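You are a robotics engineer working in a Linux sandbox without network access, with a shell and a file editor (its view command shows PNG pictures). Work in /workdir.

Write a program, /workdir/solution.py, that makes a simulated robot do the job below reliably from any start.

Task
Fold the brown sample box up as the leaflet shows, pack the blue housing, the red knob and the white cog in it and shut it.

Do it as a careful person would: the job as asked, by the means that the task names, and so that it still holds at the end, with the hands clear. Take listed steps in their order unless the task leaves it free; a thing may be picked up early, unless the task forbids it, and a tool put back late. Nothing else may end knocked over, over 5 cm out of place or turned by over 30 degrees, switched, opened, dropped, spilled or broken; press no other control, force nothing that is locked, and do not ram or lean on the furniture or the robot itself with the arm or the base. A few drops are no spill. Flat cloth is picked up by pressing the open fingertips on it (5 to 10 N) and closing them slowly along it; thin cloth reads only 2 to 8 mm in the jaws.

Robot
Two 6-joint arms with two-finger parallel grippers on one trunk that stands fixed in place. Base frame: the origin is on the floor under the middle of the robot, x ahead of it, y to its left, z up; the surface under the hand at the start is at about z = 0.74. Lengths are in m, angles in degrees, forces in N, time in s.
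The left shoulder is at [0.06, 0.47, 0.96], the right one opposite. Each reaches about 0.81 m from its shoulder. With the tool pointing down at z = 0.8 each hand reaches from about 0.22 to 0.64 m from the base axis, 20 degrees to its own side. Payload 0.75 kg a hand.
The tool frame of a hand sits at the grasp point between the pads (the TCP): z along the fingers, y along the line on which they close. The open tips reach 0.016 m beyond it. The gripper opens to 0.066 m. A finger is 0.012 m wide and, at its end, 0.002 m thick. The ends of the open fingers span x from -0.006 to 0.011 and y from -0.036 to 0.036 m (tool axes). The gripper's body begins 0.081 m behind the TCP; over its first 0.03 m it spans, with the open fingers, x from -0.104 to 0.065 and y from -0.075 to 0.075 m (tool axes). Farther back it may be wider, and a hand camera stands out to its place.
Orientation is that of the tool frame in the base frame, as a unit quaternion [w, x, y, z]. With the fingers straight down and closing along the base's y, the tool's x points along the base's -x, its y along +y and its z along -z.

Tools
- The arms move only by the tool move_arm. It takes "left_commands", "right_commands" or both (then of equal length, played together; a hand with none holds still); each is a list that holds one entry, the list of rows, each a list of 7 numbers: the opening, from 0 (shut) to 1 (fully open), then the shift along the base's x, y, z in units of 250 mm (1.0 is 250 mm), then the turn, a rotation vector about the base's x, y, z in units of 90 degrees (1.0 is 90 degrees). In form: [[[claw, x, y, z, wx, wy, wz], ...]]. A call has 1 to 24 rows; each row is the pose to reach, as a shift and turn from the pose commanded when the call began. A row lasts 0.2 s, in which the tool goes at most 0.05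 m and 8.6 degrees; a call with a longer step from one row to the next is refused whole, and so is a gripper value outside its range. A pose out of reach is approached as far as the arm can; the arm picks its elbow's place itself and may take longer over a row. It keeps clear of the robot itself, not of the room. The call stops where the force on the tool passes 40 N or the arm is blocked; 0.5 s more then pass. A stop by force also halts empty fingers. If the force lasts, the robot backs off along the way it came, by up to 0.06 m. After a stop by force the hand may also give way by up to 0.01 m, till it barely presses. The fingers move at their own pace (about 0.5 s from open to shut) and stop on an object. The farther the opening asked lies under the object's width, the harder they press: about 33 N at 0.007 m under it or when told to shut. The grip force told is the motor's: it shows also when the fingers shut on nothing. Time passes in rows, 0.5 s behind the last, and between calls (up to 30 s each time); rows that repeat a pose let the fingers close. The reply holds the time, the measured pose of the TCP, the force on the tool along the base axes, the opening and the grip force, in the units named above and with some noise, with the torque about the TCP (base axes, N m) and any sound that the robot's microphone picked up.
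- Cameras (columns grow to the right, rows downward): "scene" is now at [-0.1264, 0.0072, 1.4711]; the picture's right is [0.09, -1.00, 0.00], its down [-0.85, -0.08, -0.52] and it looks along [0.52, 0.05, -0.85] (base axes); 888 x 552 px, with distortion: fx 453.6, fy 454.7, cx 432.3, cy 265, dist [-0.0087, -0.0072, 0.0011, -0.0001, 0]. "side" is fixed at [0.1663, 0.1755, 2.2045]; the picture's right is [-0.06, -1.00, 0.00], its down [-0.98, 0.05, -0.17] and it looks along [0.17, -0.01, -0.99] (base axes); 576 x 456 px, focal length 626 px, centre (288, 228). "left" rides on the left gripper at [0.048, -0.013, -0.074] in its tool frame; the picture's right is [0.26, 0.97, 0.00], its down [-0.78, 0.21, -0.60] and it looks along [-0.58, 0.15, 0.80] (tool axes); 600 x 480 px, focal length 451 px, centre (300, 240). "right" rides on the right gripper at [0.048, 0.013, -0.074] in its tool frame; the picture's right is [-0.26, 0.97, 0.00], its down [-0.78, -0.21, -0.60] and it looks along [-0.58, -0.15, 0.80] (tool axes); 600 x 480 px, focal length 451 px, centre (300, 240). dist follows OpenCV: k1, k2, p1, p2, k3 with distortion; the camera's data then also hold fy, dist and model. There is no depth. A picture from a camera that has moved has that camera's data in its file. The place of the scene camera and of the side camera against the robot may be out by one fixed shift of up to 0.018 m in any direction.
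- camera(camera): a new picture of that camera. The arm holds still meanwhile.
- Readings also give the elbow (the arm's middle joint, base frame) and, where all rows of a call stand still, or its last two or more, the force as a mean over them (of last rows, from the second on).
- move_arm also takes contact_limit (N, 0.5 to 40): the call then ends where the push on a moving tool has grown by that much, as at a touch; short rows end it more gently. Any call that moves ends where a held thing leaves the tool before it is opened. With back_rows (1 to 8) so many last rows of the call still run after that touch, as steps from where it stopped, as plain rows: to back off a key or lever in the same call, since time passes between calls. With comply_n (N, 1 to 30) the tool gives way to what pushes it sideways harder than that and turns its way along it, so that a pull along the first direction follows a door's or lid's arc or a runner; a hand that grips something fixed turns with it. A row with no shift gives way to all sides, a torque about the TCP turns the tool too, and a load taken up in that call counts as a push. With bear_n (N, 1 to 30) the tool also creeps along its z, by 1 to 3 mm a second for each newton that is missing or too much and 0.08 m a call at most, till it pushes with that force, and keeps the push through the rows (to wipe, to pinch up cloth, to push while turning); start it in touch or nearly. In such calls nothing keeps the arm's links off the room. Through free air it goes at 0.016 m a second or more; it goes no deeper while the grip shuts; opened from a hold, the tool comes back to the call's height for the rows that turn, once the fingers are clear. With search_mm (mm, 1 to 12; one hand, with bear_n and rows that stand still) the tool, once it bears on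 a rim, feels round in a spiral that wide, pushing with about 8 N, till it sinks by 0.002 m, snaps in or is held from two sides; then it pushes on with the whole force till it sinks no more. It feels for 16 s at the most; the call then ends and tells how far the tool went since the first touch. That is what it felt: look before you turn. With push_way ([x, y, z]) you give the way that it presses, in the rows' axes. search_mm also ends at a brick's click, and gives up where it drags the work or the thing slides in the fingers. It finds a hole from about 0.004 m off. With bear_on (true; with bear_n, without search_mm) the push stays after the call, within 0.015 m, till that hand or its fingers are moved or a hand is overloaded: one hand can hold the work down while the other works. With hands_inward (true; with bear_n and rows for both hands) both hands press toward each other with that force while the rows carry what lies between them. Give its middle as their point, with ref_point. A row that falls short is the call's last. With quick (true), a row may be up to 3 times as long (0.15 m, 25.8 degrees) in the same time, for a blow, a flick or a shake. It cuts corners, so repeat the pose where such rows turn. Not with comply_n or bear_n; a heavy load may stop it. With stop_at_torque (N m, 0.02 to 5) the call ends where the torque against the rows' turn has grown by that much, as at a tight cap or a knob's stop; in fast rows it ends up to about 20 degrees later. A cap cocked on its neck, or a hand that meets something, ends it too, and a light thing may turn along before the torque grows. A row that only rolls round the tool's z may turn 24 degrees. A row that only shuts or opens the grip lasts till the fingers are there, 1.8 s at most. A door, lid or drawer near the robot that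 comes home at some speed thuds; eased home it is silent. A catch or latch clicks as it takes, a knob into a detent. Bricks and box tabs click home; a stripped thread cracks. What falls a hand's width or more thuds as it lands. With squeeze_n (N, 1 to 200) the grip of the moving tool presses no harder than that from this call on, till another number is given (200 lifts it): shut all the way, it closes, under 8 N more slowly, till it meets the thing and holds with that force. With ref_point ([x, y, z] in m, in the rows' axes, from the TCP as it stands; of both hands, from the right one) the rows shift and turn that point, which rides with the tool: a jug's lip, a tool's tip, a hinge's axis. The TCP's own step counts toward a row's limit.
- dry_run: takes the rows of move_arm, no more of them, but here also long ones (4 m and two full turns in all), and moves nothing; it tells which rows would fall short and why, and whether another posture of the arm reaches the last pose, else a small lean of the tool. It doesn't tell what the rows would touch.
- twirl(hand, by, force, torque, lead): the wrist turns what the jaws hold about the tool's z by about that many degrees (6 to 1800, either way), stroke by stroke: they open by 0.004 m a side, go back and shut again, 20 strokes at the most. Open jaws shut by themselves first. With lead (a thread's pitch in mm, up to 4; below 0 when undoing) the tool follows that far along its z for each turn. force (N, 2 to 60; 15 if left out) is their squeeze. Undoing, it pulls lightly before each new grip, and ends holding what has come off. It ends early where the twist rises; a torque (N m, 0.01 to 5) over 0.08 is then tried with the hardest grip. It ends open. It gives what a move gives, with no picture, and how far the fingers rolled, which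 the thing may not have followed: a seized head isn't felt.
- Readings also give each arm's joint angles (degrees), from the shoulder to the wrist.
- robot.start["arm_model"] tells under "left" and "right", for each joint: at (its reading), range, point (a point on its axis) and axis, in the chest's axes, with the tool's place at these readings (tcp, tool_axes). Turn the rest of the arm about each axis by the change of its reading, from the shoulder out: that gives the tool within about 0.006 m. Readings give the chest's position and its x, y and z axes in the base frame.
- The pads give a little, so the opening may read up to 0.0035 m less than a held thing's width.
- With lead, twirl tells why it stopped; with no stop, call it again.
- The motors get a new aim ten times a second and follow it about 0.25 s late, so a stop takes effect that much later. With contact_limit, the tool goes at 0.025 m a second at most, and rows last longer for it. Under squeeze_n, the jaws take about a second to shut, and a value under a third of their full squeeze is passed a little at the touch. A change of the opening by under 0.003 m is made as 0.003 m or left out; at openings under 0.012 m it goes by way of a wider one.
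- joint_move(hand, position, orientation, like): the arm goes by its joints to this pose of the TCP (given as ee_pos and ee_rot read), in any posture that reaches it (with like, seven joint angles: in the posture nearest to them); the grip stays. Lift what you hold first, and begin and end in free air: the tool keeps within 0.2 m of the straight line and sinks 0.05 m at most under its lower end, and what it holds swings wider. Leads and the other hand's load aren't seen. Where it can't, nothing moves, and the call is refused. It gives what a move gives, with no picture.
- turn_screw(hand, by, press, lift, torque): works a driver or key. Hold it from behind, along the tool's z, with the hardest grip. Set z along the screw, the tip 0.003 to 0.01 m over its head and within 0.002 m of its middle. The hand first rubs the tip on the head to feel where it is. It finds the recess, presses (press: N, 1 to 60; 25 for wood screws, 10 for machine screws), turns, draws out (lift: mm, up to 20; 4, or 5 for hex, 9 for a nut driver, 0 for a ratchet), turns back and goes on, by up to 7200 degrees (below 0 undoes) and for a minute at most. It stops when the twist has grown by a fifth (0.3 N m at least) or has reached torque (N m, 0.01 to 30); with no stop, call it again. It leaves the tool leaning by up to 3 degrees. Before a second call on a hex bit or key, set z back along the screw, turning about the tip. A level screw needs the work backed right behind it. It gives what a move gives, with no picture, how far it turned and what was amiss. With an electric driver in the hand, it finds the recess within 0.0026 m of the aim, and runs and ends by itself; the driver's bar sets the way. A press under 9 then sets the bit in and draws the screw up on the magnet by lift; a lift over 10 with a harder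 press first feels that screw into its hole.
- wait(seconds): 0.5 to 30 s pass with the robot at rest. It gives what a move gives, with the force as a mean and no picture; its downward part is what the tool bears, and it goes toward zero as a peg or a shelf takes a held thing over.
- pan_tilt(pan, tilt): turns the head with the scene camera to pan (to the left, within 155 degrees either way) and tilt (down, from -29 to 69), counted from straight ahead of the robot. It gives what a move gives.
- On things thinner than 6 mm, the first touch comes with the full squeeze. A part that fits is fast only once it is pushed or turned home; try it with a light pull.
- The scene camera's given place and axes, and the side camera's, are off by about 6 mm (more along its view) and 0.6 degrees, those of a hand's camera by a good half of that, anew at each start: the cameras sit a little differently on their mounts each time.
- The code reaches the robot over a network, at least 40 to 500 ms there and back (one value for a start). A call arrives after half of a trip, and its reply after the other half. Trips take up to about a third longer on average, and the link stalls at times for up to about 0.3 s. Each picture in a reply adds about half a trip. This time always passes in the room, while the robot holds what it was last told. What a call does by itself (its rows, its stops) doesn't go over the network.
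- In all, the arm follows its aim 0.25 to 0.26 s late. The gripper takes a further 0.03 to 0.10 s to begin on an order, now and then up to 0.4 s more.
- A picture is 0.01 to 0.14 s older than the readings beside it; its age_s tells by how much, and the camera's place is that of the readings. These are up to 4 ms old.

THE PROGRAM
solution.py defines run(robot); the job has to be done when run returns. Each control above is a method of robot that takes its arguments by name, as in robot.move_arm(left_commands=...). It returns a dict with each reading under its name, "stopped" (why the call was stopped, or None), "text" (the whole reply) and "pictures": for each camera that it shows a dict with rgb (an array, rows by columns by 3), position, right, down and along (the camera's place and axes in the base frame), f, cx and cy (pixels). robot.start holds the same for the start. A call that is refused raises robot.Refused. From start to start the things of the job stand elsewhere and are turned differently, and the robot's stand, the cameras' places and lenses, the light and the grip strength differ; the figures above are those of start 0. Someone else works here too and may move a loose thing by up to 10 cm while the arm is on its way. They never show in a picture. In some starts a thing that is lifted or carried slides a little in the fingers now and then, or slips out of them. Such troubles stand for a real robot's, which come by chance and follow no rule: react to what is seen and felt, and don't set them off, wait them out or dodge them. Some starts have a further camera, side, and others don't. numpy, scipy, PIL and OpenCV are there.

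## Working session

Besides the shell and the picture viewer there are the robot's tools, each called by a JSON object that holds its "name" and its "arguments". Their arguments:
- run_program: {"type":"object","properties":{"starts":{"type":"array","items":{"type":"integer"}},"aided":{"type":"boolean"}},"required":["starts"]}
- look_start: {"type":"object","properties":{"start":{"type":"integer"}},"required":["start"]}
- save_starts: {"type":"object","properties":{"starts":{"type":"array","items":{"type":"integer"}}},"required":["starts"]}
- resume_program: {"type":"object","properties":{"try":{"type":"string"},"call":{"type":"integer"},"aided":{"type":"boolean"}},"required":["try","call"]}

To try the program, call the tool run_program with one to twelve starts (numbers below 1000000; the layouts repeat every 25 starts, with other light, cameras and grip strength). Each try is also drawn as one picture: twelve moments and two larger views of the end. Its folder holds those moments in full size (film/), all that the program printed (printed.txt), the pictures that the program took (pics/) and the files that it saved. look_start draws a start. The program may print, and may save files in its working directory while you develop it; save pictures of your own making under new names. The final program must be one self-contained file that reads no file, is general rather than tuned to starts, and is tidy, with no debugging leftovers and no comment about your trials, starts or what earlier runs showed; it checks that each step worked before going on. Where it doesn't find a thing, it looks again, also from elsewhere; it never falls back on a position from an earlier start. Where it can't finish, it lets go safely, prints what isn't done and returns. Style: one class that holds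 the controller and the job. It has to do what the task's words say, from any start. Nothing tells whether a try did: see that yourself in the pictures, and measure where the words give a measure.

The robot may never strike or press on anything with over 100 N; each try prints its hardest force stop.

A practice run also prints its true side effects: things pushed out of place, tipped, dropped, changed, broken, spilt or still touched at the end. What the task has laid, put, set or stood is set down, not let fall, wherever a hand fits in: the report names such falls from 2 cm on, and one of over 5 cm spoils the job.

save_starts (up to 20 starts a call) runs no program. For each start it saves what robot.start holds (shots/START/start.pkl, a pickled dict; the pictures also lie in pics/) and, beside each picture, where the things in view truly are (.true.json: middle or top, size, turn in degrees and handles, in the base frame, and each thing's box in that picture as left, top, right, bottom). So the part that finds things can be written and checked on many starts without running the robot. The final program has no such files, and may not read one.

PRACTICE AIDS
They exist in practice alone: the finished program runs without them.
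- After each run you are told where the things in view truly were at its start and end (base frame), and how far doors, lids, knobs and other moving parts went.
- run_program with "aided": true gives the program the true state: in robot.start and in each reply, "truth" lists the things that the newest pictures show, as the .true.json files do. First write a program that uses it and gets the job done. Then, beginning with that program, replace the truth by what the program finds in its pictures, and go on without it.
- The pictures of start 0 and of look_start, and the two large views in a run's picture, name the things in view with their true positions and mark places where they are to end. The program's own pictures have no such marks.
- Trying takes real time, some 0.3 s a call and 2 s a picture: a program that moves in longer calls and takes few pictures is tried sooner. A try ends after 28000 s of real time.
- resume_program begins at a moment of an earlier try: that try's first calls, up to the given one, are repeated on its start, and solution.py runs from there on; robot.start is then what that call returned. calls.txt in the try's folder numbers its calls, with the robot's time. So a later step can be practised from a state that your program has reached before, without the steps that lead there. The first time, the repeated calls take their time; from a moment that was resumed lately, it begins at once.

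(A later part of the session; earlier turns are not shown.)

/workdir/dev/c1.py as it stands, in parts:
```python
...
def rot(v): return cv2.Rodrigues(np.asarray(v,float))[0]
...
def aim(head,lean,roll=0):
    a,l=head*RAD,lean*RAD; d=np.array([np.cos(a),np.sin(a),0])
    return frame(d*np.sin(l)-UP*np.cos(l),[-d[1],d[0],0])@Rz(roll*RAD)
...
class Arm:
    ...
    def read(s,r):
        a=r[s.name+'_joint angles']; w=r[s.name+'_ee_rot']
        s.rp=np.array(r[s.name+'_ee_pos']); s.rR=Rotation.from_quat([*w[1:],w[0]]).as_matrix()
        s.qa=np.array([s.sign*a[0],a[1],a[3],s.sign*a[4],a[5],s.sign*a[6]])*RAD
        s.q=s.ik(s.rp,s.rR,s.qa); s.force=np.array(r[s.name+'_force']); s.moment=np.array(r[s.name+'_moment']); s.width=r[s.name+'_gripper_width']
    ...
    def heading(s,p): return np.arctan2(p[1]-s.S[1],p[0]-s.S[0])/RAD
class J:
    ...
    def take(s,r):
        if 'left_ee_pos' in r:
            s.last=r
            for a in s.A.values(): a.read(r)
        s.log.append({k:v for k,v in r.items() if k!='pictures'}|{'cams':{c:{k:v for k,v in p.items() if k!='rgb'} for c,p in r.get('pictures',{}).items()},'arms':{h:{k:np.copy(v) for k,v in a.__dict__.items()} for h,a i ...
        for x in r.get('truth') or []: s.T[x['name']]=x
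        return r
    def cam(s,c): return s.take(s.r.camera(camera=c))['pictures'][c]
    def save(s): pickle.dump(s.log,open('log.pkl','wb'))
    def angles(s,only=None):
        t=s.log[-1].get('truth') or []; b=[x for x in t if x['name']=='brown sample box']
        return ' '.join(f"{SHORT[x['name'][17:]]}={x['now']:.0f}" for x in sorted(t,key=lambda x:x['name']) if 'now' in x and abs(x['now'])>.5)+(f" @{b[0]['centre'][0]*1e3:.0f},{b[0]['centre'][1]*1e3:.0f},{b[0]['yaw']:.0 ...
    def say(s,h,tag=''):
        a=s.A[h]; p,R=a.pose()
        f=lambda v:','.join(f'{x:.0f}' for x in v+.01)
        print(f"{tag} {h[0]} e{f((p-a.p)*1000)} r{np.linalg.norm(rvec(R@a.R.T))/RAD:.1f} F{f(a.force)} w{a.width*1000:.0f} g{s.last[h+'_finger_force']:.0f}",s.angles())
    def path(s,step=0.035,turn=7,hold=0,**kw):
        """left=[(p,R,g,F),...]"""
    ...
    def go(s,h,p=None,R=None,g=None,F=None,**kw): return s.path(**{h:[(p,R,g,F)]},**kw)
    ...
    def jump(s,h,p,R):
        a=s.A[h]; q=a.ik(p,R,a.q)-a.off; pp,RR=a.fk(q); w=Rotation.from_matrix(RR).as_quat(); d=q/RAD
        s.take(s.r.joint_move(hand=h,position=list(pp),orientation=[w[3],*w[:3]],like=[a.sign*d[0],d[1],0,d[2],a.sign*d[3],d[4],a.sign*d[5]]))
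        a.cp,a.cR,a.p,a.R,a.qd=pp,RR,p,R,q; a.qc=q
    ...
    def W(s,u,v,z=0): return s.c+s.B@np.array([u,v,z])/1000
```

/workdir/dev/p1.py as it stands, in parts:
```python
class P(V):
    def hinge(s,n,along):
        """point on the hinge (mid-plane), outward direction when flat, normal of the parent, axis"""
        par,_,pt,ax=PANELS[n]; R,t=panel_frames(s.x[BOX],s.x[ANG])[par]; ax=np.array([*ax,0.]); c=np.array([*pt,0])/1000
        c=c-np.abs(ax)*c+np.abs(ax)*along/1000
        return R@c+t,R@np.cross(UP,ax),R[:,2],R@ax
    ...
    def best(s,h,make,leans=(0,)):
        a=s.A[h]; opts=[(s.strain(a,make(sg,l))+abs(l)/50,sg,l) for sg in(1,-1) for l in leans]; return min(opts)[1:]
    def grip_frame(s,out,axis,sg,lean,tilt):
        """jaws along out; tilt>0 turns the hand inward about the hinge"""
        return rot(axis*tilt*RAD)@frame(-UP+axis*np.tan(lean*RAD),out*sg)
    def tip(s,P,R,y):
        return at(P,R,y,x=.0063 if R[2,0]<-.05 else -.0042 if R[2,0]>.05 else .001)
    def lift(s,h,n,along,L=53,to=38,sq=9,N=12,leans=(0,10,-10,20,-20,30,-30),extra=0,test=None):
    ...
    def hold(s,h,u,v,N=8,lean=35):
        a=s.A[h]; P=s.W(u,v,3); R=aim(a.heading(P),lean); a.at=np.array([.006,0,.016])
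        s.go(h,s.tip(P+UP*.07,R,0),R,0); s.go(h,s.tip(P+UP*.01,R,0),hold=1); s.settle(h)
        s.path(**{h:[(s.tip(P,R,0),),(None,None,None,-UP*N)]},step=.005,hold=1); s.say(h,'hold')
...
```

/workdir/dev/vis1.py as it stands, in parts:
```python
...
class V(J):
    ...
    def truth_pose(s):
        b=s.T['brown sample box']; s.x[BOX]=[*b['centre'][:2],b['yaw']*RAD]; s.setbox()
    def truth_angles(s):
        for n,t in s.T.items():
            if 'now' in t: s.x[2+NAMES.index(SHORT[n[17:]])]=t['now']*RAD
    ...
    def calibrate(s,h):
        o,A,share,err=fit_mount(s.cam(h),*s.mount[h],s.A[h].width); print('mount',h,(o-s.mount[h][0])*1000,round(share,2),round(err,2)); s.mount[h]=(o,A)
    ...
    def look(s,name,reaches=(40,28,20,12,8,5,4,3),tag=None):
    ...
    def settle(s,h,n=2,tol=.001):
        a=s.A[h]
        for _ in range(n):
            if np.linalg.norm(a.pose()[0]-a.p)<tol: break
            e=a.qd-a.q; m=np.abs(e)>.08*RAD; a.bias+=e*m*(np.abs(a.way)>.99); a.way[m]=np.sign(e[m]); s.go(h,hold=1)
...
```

```bash
cd /workdir; ls dev runs | head -80; cat dev/c1.py
```

```text
dev:
base.py
c1.py
e1.py
e10.py
e2.py
e3.py
e4.py
e5.py
e6.py
e7.py
e8.py
e9.py
fing.py
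fitarm.py
fitk.py
flat.py
geo.py
kin.py
kin2.py
mont.py
p1.py
plot.py
rect.py
show.py
vis1.py

runs:
002_start0
003_start0
004_start4
005_start4
006_start4
007_start4
008_start12
009_start2
009_start4
010_start4
011_start0
011_start1
011_start4
012_start4
013_start4
014_start4
015_start3
016_start4
017_start4
018_start4
019_start4
020_start4
021_start4
022_start4
023_start4
import numpy as np, time, pickle, cv2
from scipy.spatial.transform import Rotation
from scipy.ndimage import map_coordinates
np.set_printoptions(suppress=True,linewidth=200,precision=2)
HANDS=('left','right'); UP=np.array([0,0,1.0]); RAD=np.pi/180
def unit(v): v=np.asarray(v,float); return v/np.linalg.norm(v)
def rot(v): return cv2.Rodrigues(np.asarray(v,float))[0]
def rvec(R): return Rotation.from_matrix(R).as_rotvec()
def Rz(a): c,s=np.cos(a),np.sin(a); return np.array([[c,-s,0],[s,c,0],[0,0,1.]])
def Ry(a): c,s=np.cos(a),np.sin(a); return np.array([[c,0,s],[0,1.,0],[-s,0,c]])
def frame(z,y):
    z=unit(z); y=np.array(y,float); y=unit(y-z*(y@z)); return np.column_stack([np.cross(y,z),y,z])
def aim(head,lean,roll=0):
    a,l=head*RAD,lean*RAD; d=np.array([np.cos(a),np.sin(a),0])
    return frame(d*np.sin(l)-UP*np.cos(l),[-d[1],d[0],0])@Rz(roll*RAD)
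def wrap(a): return (a+np.pi)%(2*np.pi)-np.pi
L1,L2,L3,BEND=0.30594,0.3,0.2,np.arctan2(.06,.3)
KP=np.array([80,265,250,72,140,10.4]); STICK=np.array([.07,.32,.22,.17,.22,.18])*RAD; DRAG=np.array([0,.78,.81,0,0,0])*RAD; SAG=np.array([0,1.64,1.78,8.3,4.7,0])*RAD
SHORT={'left front ear':'lfe','right front ear':'rfe','left back ear':'lbe','right back ear':'rbe','left side':'ls','right side':'rs','front wall':'fw','wall top':'wt','inner wall':'iw','back wall':'bw','lid':'lid','left lid wing':'lw','right lid wing':'rw','lid flap':'fl'}
class Arm:
    def __init__(s,name):
        s.name=name; s.sign=1 if name=='right' else -1; s.S=np.array([.06,-.47*s.sign,.96])
        s.off=np.zeros(6); s.bias=np.zeros(6); s.way=np.zeros(6); s.F=np.zeros(3); s.at=np.zeros(3)
    def fk(s,q,jac=False):
        H=Rz(q[0]); F=H@Ry(q[1]+q[2]); G=F@Rz(q[3]); R=G@Ry(q[4])@Rz(q[5])
        e=s.S+L1*H@Ry(q[1]+BEND)[:,2]; w=e+L2*F[:,2]; p=w+L3*R[:,2]
        if not jac: return p,R
        A=np.array([UP,H[:,1],H[:,1],F[:,2],G[:,1],R[:,2]]); P=np.array([s.S,s.S,e,w,w,w])
        return np.vstack([np.cross(A,p-P).T,A.T])
    def ik(s,p,R,near):
        w=p-L3*R[:,2]-s.S; r=np.hypot(*w[:2]); d=min(np.linalg.norm(w),L1+L2-1e-4); q0=np.arctan2(w[1],w[0])
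        b=np.arccos((d*d-L1*L1-L2*L2)/(2*L1*L2)); q1=np.arctan2(r,w[2])-np.arctan2(L2*np.sin(b),L1+L2*np.cos(b))-BEND; q2=b+BEND
        M=(Rz(q0)@Ry(q1+q2)).T@R; best=None
        for k in(1,-1):
            q=np.array([q0,q1,q2,np.arctan2(k*M[1,2],k*M[0,2]),k*np.arccos(np.clip(M[2,2],-1,1)),np.arctan2(k*M[2,1],-k*M[2,0])])
            if best is None or np.abs(q-near).sum()<np.abs(best-near).sum(): best=q
        return best
    def read(s,r):
        a=r[s.name+'_joint angles']; w=r[s.name+'_ee_rot']
        s.rp=np.array(r[s.name+'_ee_pos']); s.rR=Rotation.from_quat([*w[1:],w[0]]).as_matrix()
        s.qa=np.array([s.sign*a[0],a[1],a[3],s.sign*a[4],a[5],s.sign*a[6]])*RAD
        s.q=s.ik(s.rp,s.rR,s.qa); s.force=np.array(r[s.name+'_force']); s.moment=np.array(r[s.name+'_moment']); s.width=r[s.name+'_gripper_width']
    def pose(s): return s.fk(s.q+s.off)
    def sync(s):
        s.cp,s.cR=s.rp,s.rR; s.p,s.R=s.pose(); s.qd=s.q.copy(); s.F=np.zeros(3)
    def command(s,p,R,F):
        q=s.ik(p,R,s.qd+s.off)-s.off
        s.way=np.clip(s.way+(q-s.qd)/(.1*RAD),-1,1); s.qd=q
        Jm=s.fk(q,True); s.push=Jm.T@np.r_[F,np.cross(R@s.at,F)]/KP
        e,f=L1*np.sin(q[1]+BEND),L2*np.sin(q[1]+q[2]); load=np.array([0,2*e+f,f,0,0,0])+.06*Jm[3:].T@np.cross(UP,R[:,2])
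        s.qc=q+s.bias+(STICK+DRAG*np.abs(load))*s.way-SAG*load+s.push
        return s.fk(s.qc)
    def heading(s,p): return np.arctan2(p[1]-s.S[1],p[0]-s.S[0])/RAD
class J:
    def __init__(s,robot):
        s.r=robot; s.log=[]; s.T={}; s.A={h:Arm(h) for h in HANDS}; s.L,s.Rt=s.A['left'],s.A['right']
        s.take(robot.start)
        for a in s.A.values(): a.sync(); a.g=min(1,a.width/.066)
    def take(s,r):
        if 'left_ee_pos' in r:
            s.last=r
            for a in s.A.values(): a.read(r)
        s.log.append({k:v for k,v in r.items() if k!='pictures'}|{'cams':{c:{k:v for k,v in p.items() if k!='rgb'} for c,p in r.get('pictures',{}).items()},'arms':{h:{k:np.copy(v) for k,v in a.__dict__.items()} for h,a in s.A.items()}})
        for x in r.get('truth') or []: s.T[x['name']]=x
        return r
    def cam(s,c): return s.take(s.r.camera(camera=c))['pictures'][c]
    def save(s): pickle.dump(s.log,open('log.pkl','wb'))
    def angles(s,only=None):
        t=s.log[-1].get('truth') or []; b=[x for x in t if x['name']=='brown sample box']
        return ' '.join(f"{SHORT[x['name'][17:]]}={x['now']:.0f}" for x in sorted(t,key=lambda x:x['name']) if 'now' in x and abs(x['now'])>.5)+(f" @{b[0]['centre'][0]*1e3:.0f},{b[0]['centre'][1]*1e3:.0f},{b[0]['yaw']:.0f}"+(f" t{b[0]['tilt']}" if b[0]['tilt'] else '') if b else '')
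    def say(s,h,tag=''):
        a=s.A[h]; p,R=a.pose()
        f=lambda v:','.join(f'{x:.0f}' for x in v+.01)
        print(f"{tag} {h[0]} e{f((p-a.p)*1000)} r{np.linalg.norm(rvec(R@a.R.T))/RAD:.1f} F{f(a.force)} w{a.width*1000:.0f} g{s.last[h+'_finger_force']:.0f}",s.angles())
    def path(s,step=0.035,turn=7,hold=0,**kw):
        """left=[(p,R,g,F),...]"""
        W={h:kw.pop(h) for h in HANDS if h in kw}; rows={h:[] for h in W}
        for i in range(max(len(w) for w in W.values())):
            cur={h:(s.A[h].p,s.A[h].R,s.A[h].g,s.A[h].F) for h in W}
            nxt={h:[c if x is None else np.array(x,float) for c,x in zip(cur[h],(tuple(w[min(i,len(w)-1)])+(None,)*3))] for h,w in W.items()}
            n=max(1,*[int(np.ceil(max(np.linalg.norm(nxt[h][0]-cur[h][0])/step,np.linalg.norm(rvec(nxt[h][1]@cur[h][1].T))/RAD/turn)-1e-6)) for h in W])
            for h in W:
                a=s.A[h]; c,e=cur[h],nxt[h]; w=rvec(e[1]@c[1].T)
                for t in np.arange(1,n+1)/n: rows[h].append((*a.command(c[0]+(e[0]-c[0])*t,rot(w*t)@c[1],c[3]+(e[3]-c[3])*t),float(c[2]+(e[2]-c[2])*t)))
                a.p,a.R,a.g,a.F=e
        out={h:[] for h in W}; prev={h:(s.A[h].cp,s.A[h].cR) for h in W}
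        for i in range(len(next(iter(rows.values())))):
            n=max(int(max(np.linalg.norm(rows[h][i][0]-prev[h][0])/.049,np.linalg.norm(rvec(rows[h][i][1]@prev[h][1].T))/RAD/8.5))+1 for h in W)
            for h in W:
                p,R,g=rows[h][i]; w=rvec(R@prev[h][1].T)
                out[h]+=[(prev[h][0]+(p-prev[h][0])*t,rot(w*t)@prev[h][1],g) for t in np.arange(1,n+1)/n]; prev[h]=(p,R)
        for h in W: out[h]+=[out[h][-1]]*hold
        n=len(out[h])
        for i in range(0,n,24):
            r=s.r.move_arm(**{h+'_commands':[[[min(1,max(0,g)),*((p-s.A[h].cp)/.25),*(rvec(R@s.A[h].cR.T)/(np.pi/2))] for p,R,g in out[h][i:i+24]]] for h in W},**kw)
            for h in W: s.A[h].cp,s.A[h].cR,_=out[h][min(i+24,n)-1]
            s.take(r)
            if r['stopped'] or 'out of reach' in r['text']:
                print('STOP',(r['stopped'] or '')[:90],[x[:200] for x in r['text'].split('\n') if 'reach' in x])
                for h in W: s.say(h,'STOP'); s.A[h].sync()
                return False
        return True
    def go(s,h,p=None,R=None,g=None,F=None,**kw): return s.path(**{h:[(p,R,g,F)]},**kw)
    def learn(s,h):
        a=s.A[h]; a.bias+=(a.qd-a.q)*(np.abs(a.way)>.99)
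    def jump(s,h,p,R):
        a=s.A[h]; q=a.ik(p,R,a.q)-a.off; pp,RR=a.fk(q); w=Rotation.from_matrix(RR).as_quat(); d=q/RAD
        s.take(s.r.joint_move(hand=h,position=list(pp),orientation=[w[3],*w[:3]],like=[a.sign*d[0],d[1],0,d[2],a.sign*d[3],d[4],a.sign*d[5]]))
        a.cp,a.cR,a.p,a.R,a.qd=pp,RR,p,R,q; a.qc=q
    def box(s):
        b=s.T['brown sample box']; s.c=np.array([*b['centre'][:2],0.74]); s.B=Rz(b['yaw']*RAD); s.yaw=b['yaw']
    def W(s,u,v,z=0): return s.c+s.B@np.array([u,v,z])/1000
```

```bash
cd /workdir; cat dev/vis1.py; cat dev/p1.py; cat dev/e8.py
```

```text
# ---- box model (mm in the blank's frame) ----
def _rect(u0,u1,v0,v1): return [(u0,v0),(u1,v0),(u1,v1),(u0,v1)]
def _sym(half): return half+[(-u,v) for u,v in half[::-1]]
PANELS={'base':(None,_rect(-91.5,91.5,-81.6,81.6),None,None),
 'fw':('base',_rect(-91.5,91.5,-134.8,-81.6),(0,-81.6),(-1,0)),
 'wt':('fw',_rect(-89,89,-141.6,-134.8),(0,-134.8),(-1,0)),
 'iw':('wt',_sym([(85.5,-191),(88.5,-141.6)]),(0,-141.6),(-1,0)),
 'bw':('base',_rect(-90,90,81.6,134.5),(0,81.6),(1,0)),
 'lid':('bw',_rect(-87,87,134.5,287.5),(0,134.5),(1,0)),
 'fl':('lid',_sym([(82,287.5),(70,331)]),(0,287.5),(1,0))}
for _n,_s in(('l',-1),('r',1)):
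    _m=lambda P:[(u*_s,v) for u,v in P][::_s]
    PANELS[_n+'s']=('base',_m(_rect(91.5,144.5,-78.2,78.2)),(91.5*_s,0),(0,-_s))
    PANELS[_n+'fe']=(_n+'s',_m([(93,-137),(133,-137),(143,-118),(143,-78.2),(93,-78.2)]),(0,-78.2),(-1,0))
    PANELS[_n+'be']=(_n+'s',_m([(93,78.2),(143,78.2),(143,118),(133,137),(93,137)]),(0,78.2),(1,0))
    PANELS[_n+'w']=('lid',_m([(87,139),(98,143),(110,153),(122,170),(132,189),(132,262),(87,279)]),(87*_s,0),(0,-_s))
NAMES=list(PANELS); TABLE=.74
def panel_frames(pose,ang):
    """pose (x,y,yaw); returns name -> (R,t) taking flat coordinates (m, z=0 mid-plane) to the base frame"""
    F={'base':(Rz(pose[2]),np.array([pose[0],pose[1],TABLE+.0015]))}
    for n,a in zip(NAMES[1:],ang):
        par,_,pt,ax=PANELS[n]; R,t=F[par]; Q=rot(np.array([*ax,0])*a); c=np.array([*pt,0])/1000
        F[n]=(R@Q,t+R@(c-Q@c))
    return F
POLY={n:np.array(PANELS[n][1])/1000 for n in NAMES}
def _inside(poly,xy,grow=0):
    d=np.roll(poly,-1,0)-poly; N=np.c_[d[:,1],-d[:,0]]/np.linalg.norm(d,axis=1)[:,None]
    return (xy@N.T-(poly*N).sum(1)<grow).all(1)
def _samples(step=.004):
    out=[]
    for i,n in enumerate(NAMES):
        for a,b in zip(POLY[n],np.roll(POLY[n],-1,0)):
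            L=np.linalg.norm(b-a); k=max(1,int(L/step)); d=(b-a)/L; N=np.array([d[1],-d[0]]); P=a+np.outer((np.arange(k)+.5)/k,b-a)
            joined=np.any([_inside(POLY[m],P+N*3e-4) for m in NAMES if m!=n],0)
            out+=[(i,*p,0,*N,0,j) for p,j in zip(P,joined)]
    return np.array(out)
SAMPLES=_samples()
def cast(F,o,X):
    """least share of the way from o to X at which a panel is met"""
    best=np.full(len(X),np.inf); who=np.full(len(X),-1)
    for i,n in enumerate(NAMES):
        R,t=F[n]; a=(o-t)@R; d=(X-o)@R
        for z in(-.0015,.0015):
            s=(z-a[2])/np.where(np.abs(d[:,2])<1e-9,1e-9,d[:,2]); hit=(s>0)&(s<best)&_inside(POLY[n],a[:2]+s[:,None]*d[:,:2])
            best[hit]=s[hit]; who[hit]=i
    return best,who
def project(c,o,A,X):
    d=(X-o)@A; z=np.maximum(d[:,2],1e-3); x,y=d[:,0]/z,d[:,1]/z
    if c.get('dist') is not None:
        k1,k2,p1,p2,k3=c['dist']; r2=np.minimum(x*x+y*y,3); k=1+r2*(k1+r2*(k2+r2*k3))
        x,y=x*k+2*p1*x*y+p2*(r2+2*x*x), y*k+p1*(r2+2*y*y)+2*p2*x*y
    return np.c_[c['cx']+c['f']*x,c['cy']+c.get('fy',c['f'])*y]
def axes(c):
    u,_,vt=np.linalg.svd(np.column_stack([c['right'],c['down'],c['along']])); return u@vt
def brown(rgb):
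    f=cv2.GaussianBlur(rgb.astype(np.float32),(0,0),0.8)
    return f[...,0]-f[...,2]-0.6*np.abs(f[...,0]+f[...,2]-2*f[...,1])
def edge_search(im,q,n,reach,mask=None):
    """strongest fall of im along n within reach of q"""
    s=np.arange(-reach-1.5,reach+1.6,.5); P=q[:,None]+n[:,None]*s[None,:,None]; at=[P[...,1],P[...,0]]
    v=map_coordinates(im,at,order=1,cval=np.nan)
    if mask is not None: v[map_coordinates(mask,at,order=0)>0]=np.nan
    g=np.nan_to_num(v[:,:-4]-v[:,4:]); k=g.argmax(1); i=np.arange(len(k)); ok=(k>0)&(k<g.shape[1]-1)
    k=np.clip(k,1,g.shape[1]-2); a,b,d=g[i,k-1],g[i,k],g[i,k+1]
    return q+n*(s[k+2]+.25*np.clip((a-d)/np.minimum(a-2*b+d,-1e-6),-1,1))[:,None],b*ok
def finger_lines(width):
    P=[];T=[]; w=width*500+.37
    for s in(1,-1):
        a,b,c=np.array([[6.3,s*w,16],[-4.2,s*w,16],[6.3,s*(w+.84),16]])
        for p,q,n in((b,a,8),(b+25*np.array([-.13,0,-1]),b,12),(c,c+25*np.array([.21,s*.41,-1]),12)):
            P+=[p+t*(q-p) for t in np.linspace(.15,.85,n)]; T+=[s*unit(q-p)]*n
    return np.array(P)/1000,np.array(T)
def finger_hull(width,s):
    w=width/2
    return np.array([(x,s*(w+y),z) for z,x0,x1,y1 in((.016,-.0042,.0063,.001),(-.035,-.011,.018,.023),(-.05,-.013,.028,.035)) for x in(x0,x1) for y in(0,y1)])
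def gauss_newton(res,x,info,x0,scale,active):
    for _ in range(3):
        r=res(x); Jm=np.zeros((len(r),len(x)))
        for k in active: d=x.copy(); d[k]+=1e-5; Jm[:,k]=(res(d)-r)/1e-5
        w=1/(scale*scale+r*r)/(1+(r/scale/2)**2); H=Jm.T@(Jm*w[:,None])+info
        x=x-np.linalg.solve(H,Jm.T@(w*r)+info@(x-x0))
    return x,H,r
def fit_mount(c,o,A,width):
    im=-cv2.GaussianBlur(c['rgb'][...,0].astype(np.float32),(0,0),1.); P,T=finger_lines(width)
    view=lambda m,P:project(c,o+A@m[:3],A@rot(m[3:]),P)
    m=np.zeros(6); info=np.diag(1/np.array([.003,.003,.006,.006,.006,.006])**2)
    for reach in(50,40,30,20,14,10,7,5,4,3):
        q=view(m,P); t=view(m,P+T*1e-4)-q; n=np.c_[t[:,1],-t[:,0]]/np.linalg.norm(t,axis=1)[:,None]
        to,st=edge_search(im,q,n,reach); ok=st>10
        m,H,r=gauss_newton(lambda m:((view(m,P)-to)*n).sum(1)[ok],m,info,0*m,max(1,reach/4),range(6))
    return o+A@m[:3],A@rot(m[3:]),ok.mean(),np.median(np.abs(r))
BOX,ANG,OFF,SCENE=slice(0,3),slice(3,17),{'left':slice(17,23),'right':slice(23,29)},slice(29,35)
class V(J):
    def __init__(s,robot):
        J.__init__(s,robot); s.x=np.zeros(35)
        s.P=np.diag(np.r_[.005,.005,.02,[1e-4]*14,[.01,.015,.015,.03,.03,.05]*2,.006,.006,.012,.01,.01,.01]**2)
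        s.mount={}
        for h,a in s.A.items():
            c=robot.start['pictures'][h] if h in robot.start.get('pictures',{}) else s.cam(h)
            s.mount[h]=((np.array(c['position'])-a.rp)@a.rR,a.rR.T@axes(c))
    def truth_pose(s):
        b=s.T['brown sample box']; s.x[BOX]=[*b['centre'][:2],b['yaw']*RAD]; s.setbox()
    def truth_angles(s):
        for n,t in s.T.items():
            if 'now' in t: s.x[2+NAMES.index(SHORT[n[17:]])]=t['now']*RAD
    def setbox(s): s.c=np.array([*s.x[:2],TABLE]); s.B=Rz(s.x[2]); s.yaw=s.x[2]/RAD
    def calibrate(s,h):
        o,A,share,err=fit_mount(s.cam(h),*s.mount[h],s.A[h].width); print('mount',h,(o-s.mount[h][0])*1000,round(share,2),round(err,2)); s.mount[h]=(o,A)
    def view(s,name,c,x):
        if name=='scene': A=axes(c); return np.array(c['position'])+A@x[SCENE][:3],A@rot(x[SCENE][3:])
        a=s.A[name]; p,R=a.fk(a.q+x[OFF[name]]); o,A=s.mount[name]; return p+R@o,R@A
    def loosen(s,sl,sd):
        i=np.arange(35)[sl]; s.P[i,i]+=np.square(sd)
    def look(s,name,reaches=(40,28,20,12,8,5,4,3),tag=None):
        c=s.cam(name); im=brown(c['rgb']); mask=np.zeros(im.shape,np.uint8)
        if name in HANDS:
            s.loosen(OFF[name],np.array([.15,.2,.2,.3,.3,.3])*RAD)
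            for k in(1,-1): cv2.fillConvexPoly(mask,cv2.convexHull(project(c,*s.mount[name],finger_hull(s.A[name].width,k)).astype(np.int32)),1)
            mask=cv2.dilate(mask,np.ones((9,9)))
        S=SAMPLES[SAMPLES[:,7]==0]; idx=S[:,0].astype(int); x=s.x.copy(); info=np.linalg.inv(s.P)
        def world(x,P):
            F=panel_frames(x[BOX],x[ANG]); R=np.array([F[n][0] for n in NAMES]); t=np.array([F[n][1] for n in NAMES])
            return np.einsum('nij,nj->ni',R[idx],P)+t[idx]
        active=[k for k in np.r_[0:17,OFF[name] if name in HANDS else SCENE] if s.P[k,k]>1e-7]
        for reach in reaches:
            o,A=s.view(name,c,x); F=panel_frames(x[BOX],x[ANG])
            face=np.sign(np.array([(o-F[n][1])@F[n][0][:,2] for n in NAMES]))[idx]
            P=S[:,1:4]+np.outer(face,[0,0,.0015]); X=world(x,P); q=project(c,o,A,X)
            t=project(c,o,A,world(x,P+np.cross(UP,S[:,4:7])*1e-4))-q; n=np.c_[t[:,1],-t[:,0]]/(np.linalg.norm(t,axis=1)[:,None]+1e-12)
            Y=world(x,P+S[:,4:7]*.005); n*=np.sign(((project(c,o,A,Y)-q)*n).sum(1))[:,None]
            to,st=edge_search(im,q,n,reach,mask)
            ok=(st>15)&((X-o)@A[:,2]>.03)&(cast(F,o,X)[0]>.98)&(cast(F,o,Y)[1]<0)
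            def res(x): return ((project(c,*s.view(name,c,x),world(x,P))-to)*n).sum(1)[ok]
            x,H,r=gauss_newton(res,x,info,s.x,max(2,reach/4),active)
        s.x=x; s.P=np.linalg.inv(H); s.setbox()
        for h,a in s.A.items():
            a.off=x[OFF[h]].copy(); a.p,a.R=a.fk(a.qd+a.off)
        if tag:
            pic=c['rgb'][...,::-1].copy()
            for a,k in zip(q,ok):
                if np.abs(a).max()<2000: cv2.circle(pic,tuple(np.round(a).astype(int)),1,(0,255,0) if k else (0,0,255),-1)
            cv2.imwrite(tag+'.png',pic)
            print('look',name,ok.sum(),round(np.median(np.abs(r)),2),x[:2]*1000,round(s.yaw,1),x[OFF[name]]/RAD if name in HANDS else '')
        return c
    def settle(s,h,n=2,tol=.001):
        a=s.A[h]
        for _ in range(n):
            if np.linalg.norm(a.pose()[0]-a.p)<tol: break
            e=a.qd-a.q; m=np.abs(e)>.08*RAD; a.bias+=e*m*(np.abs(a.way)>.99); a.way[m]=np.sign(e[m]); s.go(h,hold=1)
def at(p,R,y=0,x=.001,z=.016): return np.array(p)-R@np.array([x,y,z])
class P(V):
    def hinge(s,n,along):
        """point on the hinge (mid-plane), outward direction when flat, normal of the parent, axis"""
        par,_,pt,ax=PANELS[n]; R,t=panel_frames(s.x[BOX],s.x[ANG])[par]; ax=np.array([*ax,0.]); c=np.array([*pt,0])/1000
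        c=c-np.abs(ax)*c+np.abs(ax)*along/1000
        return R@c+t,R@np.cross(UP,ax),R[:,2],R@ax
    def strain(s,a,poses):
        q=a.qd; c=0
        for p,R in poses:
            q2=a.ik(p,R,q); w=np.linalg.norm(p-L3*R[:,2]-a.S)
            c=max(c,(w-.52)/.06,(30*RAD-q2[4])/(15*RAD),(q2[4]-110*RAD)/(15*RAD),(abs(q2[5])-140*RAD)/(30*RAD),(abs(q2[3])-100*RAD)/(60*RAD)); q=q2
        return c+.1*abs(q[5])
    def best(s,h,make,leans=(0,)):
        a=s.A[h]; opts=[(s.strain(a,make(sg,l))+abs(l)/50,sg,l) for sg in(1,-1) for l in leans]; return min(opts)[1:]
    def grip_frame(s,out,axis,sg,lean,tilt):
        """jaws along out; tilt>0 turns the hand inward about the hinge"""
        return rot(axis*tilt*RAD)@frame(-UP+axis*np.tan(lean*RAD),out*sg)
    def tip(s,P,R,y):
        return at(P,R,y,x=.0063 if R[2,0]<-.05 else -.0042 if R[2,0]>.05 else .001)
    def lift(s,h,n,along,L=53,to=38,sq=9,N=12,leans=(0,10,-10,20,-20,30,-30),extra=0,test=None):
        a=s.A[h]
        def pose(sg,lean,w,phi,dz=0,first=False):
            c,out,_,axis=s.hinge(n,along); R=s.grip_frame(out,axis,sg,lean,phi)
            if first: return s.tip(c+out*(L+2.5)/1000+UP*(dz-.0015),R,sg*w/2000),R
            return s.tip(c+out*(L+2.5-66)/1000+UP*(dz+.0015),R,-sg*w/2000),R
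        sg,lean=s.best(h,lambda sg,l:[pose(sg,l,60,p) for p in(0,to)],leans)
        s.go(h,*pose(sg,lean,66,0,.04),1,0*UP,hold=1,squeeze_n=200); s.settle(h); s.loosen(BOX,[.003,.003,.015]); s.look(h)
        s.go(h,*pose(sg,lean,66,0,.007),hold=1,step=.015); s.settle(h)
        def height(y):
            p,R=a.pose(); return p[2]-s.tip(0*UP,R,y)[2]
        a.at=np.array([0,-sg*.033,.016])
        s.path(**{h:[pose(sg,lean,66,0),(None,None,None,-UP*N*.7)]},hold=1,step=.005); z1=height(-sg*.033)
        a.at=np.array([0,sg*.033,.016])
        s.go(h,*pose(sg,lean,66,-6,z1-TABLE-.003,True),hold=1,turn=3); z2=height(sg*.033)
        phi0=np.arcsin((z2-z1)/.066/np.cos(lean*RAD)*np.cos(lean*RAD))/RAD+extra; dz=z1-TABLE-.003
        a.at=np.array([0,-sg*.025,.016])
        s.go(h,*pose(sg,lean,66,phi0,dz),F=-UP*N,hold=1,turn=2)
        for _ in range(2):
            gap=height(sg*.033)-z2-(height(-sg*.033)-z1); print(f'z {(z1-TABLE)*1e3:.1f} {(z2-TABLE)*1e3:.1f} gap {gap*1e3:.2f}',end=' ')
            err=gap/.066/RAD-extra
            if abs(err)<.4: break
            phi0-=err; s.go(h,*pose(sg,lean,66,phi0,dz),hold=1)
        s.go(h,*pose(sg,lean,63,phi0,dz),(L-12)/66,hold=6,squeeze_n=sq)
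        a.at=np.array([0,-sg*.03,.016]); w=a.width*1000
        if test:
            name=[k for k in s.T if SHORT.get(k[17:])==n][0]
            print(f'TRIAL {n} sg {sg} lean {lean} sq {sq} w {w:.1f} g {s.last[h+"_finger_force"]:.0f} Fz {a.force[2]:.0f} tip1 {(height(-sg*w/2000)-z1)*1e3:.1f} tip2 {(height(sg*w/2000)-z2)*1e3:.1f} |',end=' ')
            for ps in test:
                s.path(**{h:[pose(sg,lean,w,p,dz) for p in ps]}); th=s.T[name]['now']
                print(f'{(height(sg*w/2000)-z2)*1e3:.1f}:{L*np.sin(th*RAD):.1f}',end=' ')
                if a.width*1000<w-5: print('SLIP',end=''); break
            print()
            s.go(h,F=0*UP); s.go(h,a.p+UP*.015,g=1,squeeze_n=200); s.go(h,a.p+UP*.05); s.truth_angles(); return
        s.path(**{h:[pose(sg,lean,w-max(0,p-15)*.12,p,dz) for p in np.r_[-1:6:2,8:to+.1:4]]},turn=8); s.say(h,'lifted')
        ok=a.width>.045
        if not ok:
            s.go(h,F=0*UP); s.go(h,a.p+UP*.02,g=1); return sg,lean,ok
        for k in range(3):
            w=min(66,a.width*1000+(14 if k==0 else 22))
            s.path(**{h:[(None,None,None,-UP*4),(*pose(sg,lean,w,to,dz),),(None,None,w/66),(None,),(None,),(*pose(sg,lean,w,1,dz),),(None,None,None,-UP*10)]},hold=1); s.say(h,'back')
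            s.go(h,*pose(sg,lean,w-6,1,dz),(w-25)/66,hold=4,squeeze_n=8); s.say(h,'sq'); w=a.width*1000
            s.path(**{h:[pose(sg,lean,w-p*.2,p,dz) for p in np.r_[4:to+.1:6]]},turn=8); s.say(h,'lifted')
            if a.width<.036: break
        return sg,lean,ok
    def clamp_pose(s,n,along,sg,lean,th,r=.012):
        c,out,nz,axis=s.hinge(n,along); R=s.grip_frame(out,axis,sg,lean,th-90)
        return s.tip(c+rot(axis*th*RAD)@out*r,R,0),R
    def hold(s,h,u,v,N=8,lean=35):
        a=s.A[h]; P=s.W(u,v,3); R=aim(a.heading(P),lean); a.at=np.array([.006,0,.016])
        s.go(h,s.tip(P+UP*.07,R,0),R,0); s.go(h,s.tip(P+UP*.01,R,0),hold=1); s.settle(h)
        s.path(**{h:[(s.tip(P,R,0),),(None,None,None,-UP*N)]},step=.005,hold=1); s.say(h,'hold')
    def sweep_pose(s,n,along,L,sg,lean,th,tilt=0,depth=.018,w=66):
        c,out,nz,axis=s.hinge(n,along); R=s.grip_frame(out,axis,sg,lean,tilt); Q=rot(axis*th*RAD); d,m=Q@out,-Q@nz; z=-rot(axis*tilt*RAD)@UP
        if th<=90+tilt:
            E=c+d*L/1000+m*.0015; T=E+z*min(depth,(E[2]-TABLE-.005)/-z[2])
        else: T=c+d*(L/1000-depth)+m*.0015
        return s.tip(T,R,sg*w/2000),R,w/66
def run(robot):
    j=P(robot); j.truth_pose()
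    for h,a in j.A.items():
        p=np.array([.33,-.25*a.sign,1.0]); j.jump(h,p,aim(a.heading(p),0))
    for h,v in(('right',-40),):
        a=j.A[h]; p=j.W(-20,v,110); j.go(h,p,aim(a.heading(p),10),hold=1); j.calibrate(h); j.look(h)
        if h=='left': j.go(h,[.33,.25,.9])
    h='right'; a=j.A[h]
    for _ in range(3):
        sg,lean,ok=j.lift(h,'ls',-60,leans=(0,),sq=11); j.truth_angles()
        if ok: break
    else: return j.save()
    j.go(h,*j.clamp_pose('ls',-60,sg,20,90),1,0*UP,hold=1); j.say(h,'open')
    for th in(90,100,115,130,145):
        j.go(h,*j.clamp_pose('ls',-60,sg,20,min(th,115)),0,hold=4,squeeze_n=20)
        j.go(h,*j.clamp_pose('ls',-60,sg,20,th),hold=1); j.say(h,f'clamp {th}')
        j.go(h,g=1,hold=3); j.go(h,*j.clamp_pose('ls',-60,sg,20,th-25)); print('   ->',j.angles())
    j.take(robot.wait(seconds=20)); j.say(h,'wait')
    j.go(h,*j.clamp_pose('ls',-60,sg,20,90),0,hold=4); j.go(h,a.p+UP*.06,hold=2); j.cam('scene'); j.say(h,'air'); j.go(h,a.p-UP*.06,hold=2,step=.02)
    j.go(h,g=1,hold=2); j.go(h,a.p+UP*.1); j.cam('scene'); j.cam(h); j.say(h,'end')
    j.save()
```

```bash
cd /workdir; ls start0 start0/pics shots/4 shots/4/pics runs/023_start4; cat runs/023_start4/printed.txt | head -60
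```

```text
runs/023_start4:
calls.txt
film
film.png
log.pkl
pics
printed.txt
solution.py

shots/4:
pics
start.pkl

shots/4/pics:
000_left.json
000_left.png
000_left.true.json
000_right.json
000_right.png
000_right.true.json
000_scene.json
000_scene.png
000_scene.true.json
000_side.json
000_side.png
000_side.true.json

start0:
pics

start0/pics:
000_left.json
000_left.png
000_right.json
000_right.png
000_scene.json
000_scene.png
000_side.json
000_side.png
mount right [ 1.32  3.14 -0.57] 0.97 0.26
z 2.0 -1.1 gap -0.24 lifted r e-2,-2,-5 r0.7 F-7,-8,14 w49 g0 ls=15 @435,-20,-2
back r e-5,3,-0 r1.2 F7,13,2 w62 g0 ls=15 @435,-20,-2
sq r e-5,2,-0 r0.7 F-7,-9,19 w54 g8 ls=16 @435,-20,-2
lifted r e-9,1,-0 r1.1 F-14,-12,18 w50 g6 ls=52 @435,-20,-2
back r e-6,4,-0 r0.9 F6,11,3 w66 g0 ls=23 @436,-20,-2
sq r e-2,3,-0 r0.4 F-0,1,16 w49 g8 ls=23 @436,-20,-2
lifted r e-9,2,-0 r0.9 F-12,-12,18 w47 g5 ls=58 @436,-20,-2
back r e-4,0,-0 r0.5 F7,11,1 w66 g0 ls=27 @437,-20,-2
sq r e0,-1,-1 r0.4 F-2,-3,17 w50 g9 ls=27 @437,-20,-2
lifted r e-7,-1,-1 r1.0 F-11,-13,18 w45 g6 ls=64 @437,-20,-2
open r e-2,-0,-1 r0.4 F6,9,-6 w66 g0 ls=27 @448,-17,0
clamp 90 r e-1,4,8 r1.9 F-0,0,3 w17 g18 ls=39 @467,-14,0
   -> ls=30 @467,-14,0
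clamp 100 r e2,2,5 r1.5 F-6,-8,12 w24 g19 ls=43 @469,-16,-2
   -> ls=30 @470,-17,-3
clamp 115 r e1,-0,7 r0.6 F-9,-11,16 w34 g18 ls=43 @471,-16,-3
   -> ls=30 @471,-16,-4
clamp 130 r e1,2,13 r1.0 F-12,-15,21 w33 g17 ls=48 @473,-18,-5
   -> ls=22 @473,-17,-5
clamp 145 r e-0,4,6 r2.2 F-16,-12,15 w0 g0 ls=22 @471,-18,-5
   -> ls=11 @472,-18,-5
wait r e-3,6,5 r1.0 F8,9,-1 w65 g0 ls=11 @472,-18,-5
air r e-2,-2,-1 r0.5 F1,0,-8 w0 g0 ls=12 @471,-18,-5
end r e-2,2,1 r0.4 F1,1,-6 w66 g0 ls=12 @468,-19,-6
```

View /workdir/start0/pics/000_scene.png

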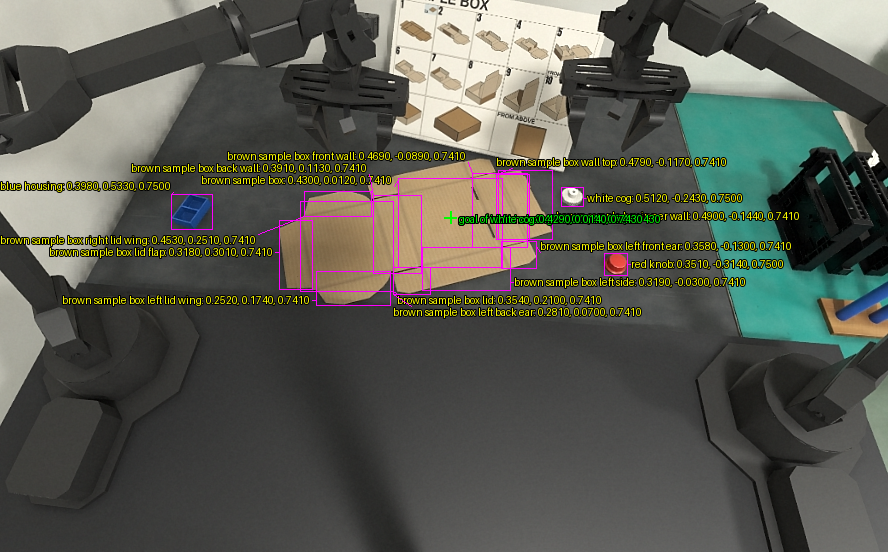

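```bash
cd /workdir; python3 - <<'E'
s=open('dev/p1.py').read()
i=s.index("        for k in range(3):\n            w=min(66"); k=s.index("        return sg,lean,ok\n    def clamp_pose")
s=s[:i]+"        s.go(h,F=-UP*2); s.go(h,a.p+UP*.004,g=1,F=0*UP,hold=1,squeeze_n=200); s.go(h,a.p+UP*.04)\n"+s[k:]
s+='''    def sweep(s,h,n,along,L,sg,lean,th0,th1,Fin=7,approach=True,tilt=0):
        a=s.A[h]; c,out,nz,axis=s.hinge(n,along); R=s.grip_frame(out,axis,sg,lean,tilt); a.at=np.array([0,sg*.033,.01])
        def pose(th,back=0,F=0):
            Q=rot(axis*th*RAD); d,m=Q@out,-Q@nz; depth=np.interp(th,[20,60,90,150],[.014,.022,.02,.012])
            if th<=90: E=c+d*L/1000+m*.0015; T=E-UP*min(depth,E[2]-TABLE-.004)
            else: T=c+d*(L/1000-depth)+m*.0015
            return s.tip(T+out*back,R,sg*.033),R,1,(-out if th<=90 else -m)*F
        if approach:
            p=pose(th0,.008); s.go(h,p[0]+UP*.05,R,1,0*UP); s.go(h,*p,hold=1,step=.02); s.settle(h)
            s.path(**{h:[pose(th0),pose(th0,0,Fin)]},step=.005,hold=1); s.say(h,'touch')
        s.path(**{h:[pose(t,0,np.interp(t,[0,60,90],[Fin,Fin,3])) for t in np.linspace(th0,th1,int(abs(th1-th0)/8)+2)]},hold=1); s.say(h,f'sweep {th1}')
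        return pose
'''
open('dev/p1.py','w').write(s)
E
cat > dev/e11.py <<'E'
def run(robot):
    j=P(robot); j.truth_pose()
    for h,a in j.A.items():
        p=np.array([.33,-.25*a.sign,1.0]); j.jump(h,p,aim(a.heading(p),0))
    for h,v in(('left',40),('right',-40)):
        a=j.A[h]; p=j.W(-20,v,110); j.go(h,p,aim(a.heading(p),10),hold=1); j.calibrate(h); j.look(h)
        if h=='left': j.go(h,[.33,.25,.9])
    h='right'; a=j.A[h]
    for _ in range(3):
        sg,lean,ok=j.lift(h,'ls',-40,leans=(0,),sq=11); j.truth_angles()
        if ok: break
    else: return j.save()
    j.go(h,j.W(-130,-60,90),aim(a.heading(j.W(-130,-60,90)),10),hold=1); j.truth_angles(); j.truth_pose(); print(j.angles())
    ang=lambda:j.T['brown sample box left side']['now']
    j.hold('left',-20,45,N=14,lean=42)
    def mk(sg,l):
        c,out,nz,axis=j.hinge('ls',-30); R=j.grip_frame(out,axis,sg,l,0); return [(c,R)]
    c,out,nz,axis=j.hinge('ls',-30); lean=15*np.sign(axis[1])
    sg=j.best(h,mk,(lean,))[0]; print(sg,lean)
    pose=j.sweep(h,'ls',-30,53,sg,lean,ang(),45); 
    pose=j.sweep(h,'ls',-30,53,sg,lean,45,90,approach=False); j.cam('scene')
    for th in(90,110,130,150,170):
        j.sweep(h,'ls',-30,53,sg,lean,80,th,approach=False)
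        j.path(**{h:[pose(t) for t in np.arange(th,79,-10)]+[pose(80,.035)]},hold=3); print('  rest',j.angles())
    j.cam('scene'); j.take(robot.wait(seconds=20)); j.say(h,'wait')
    j.go(h,a.p+UP*.08); j.go('left',j.L.p+UP*.1,F=0*UP); j.cam('scene'); j.say(h,'end')
    j.save()
E
cat dev/c1.py dev/vis1.py dev/p1.py dev/e11.py > solution.py
```

```text
(no output)
```

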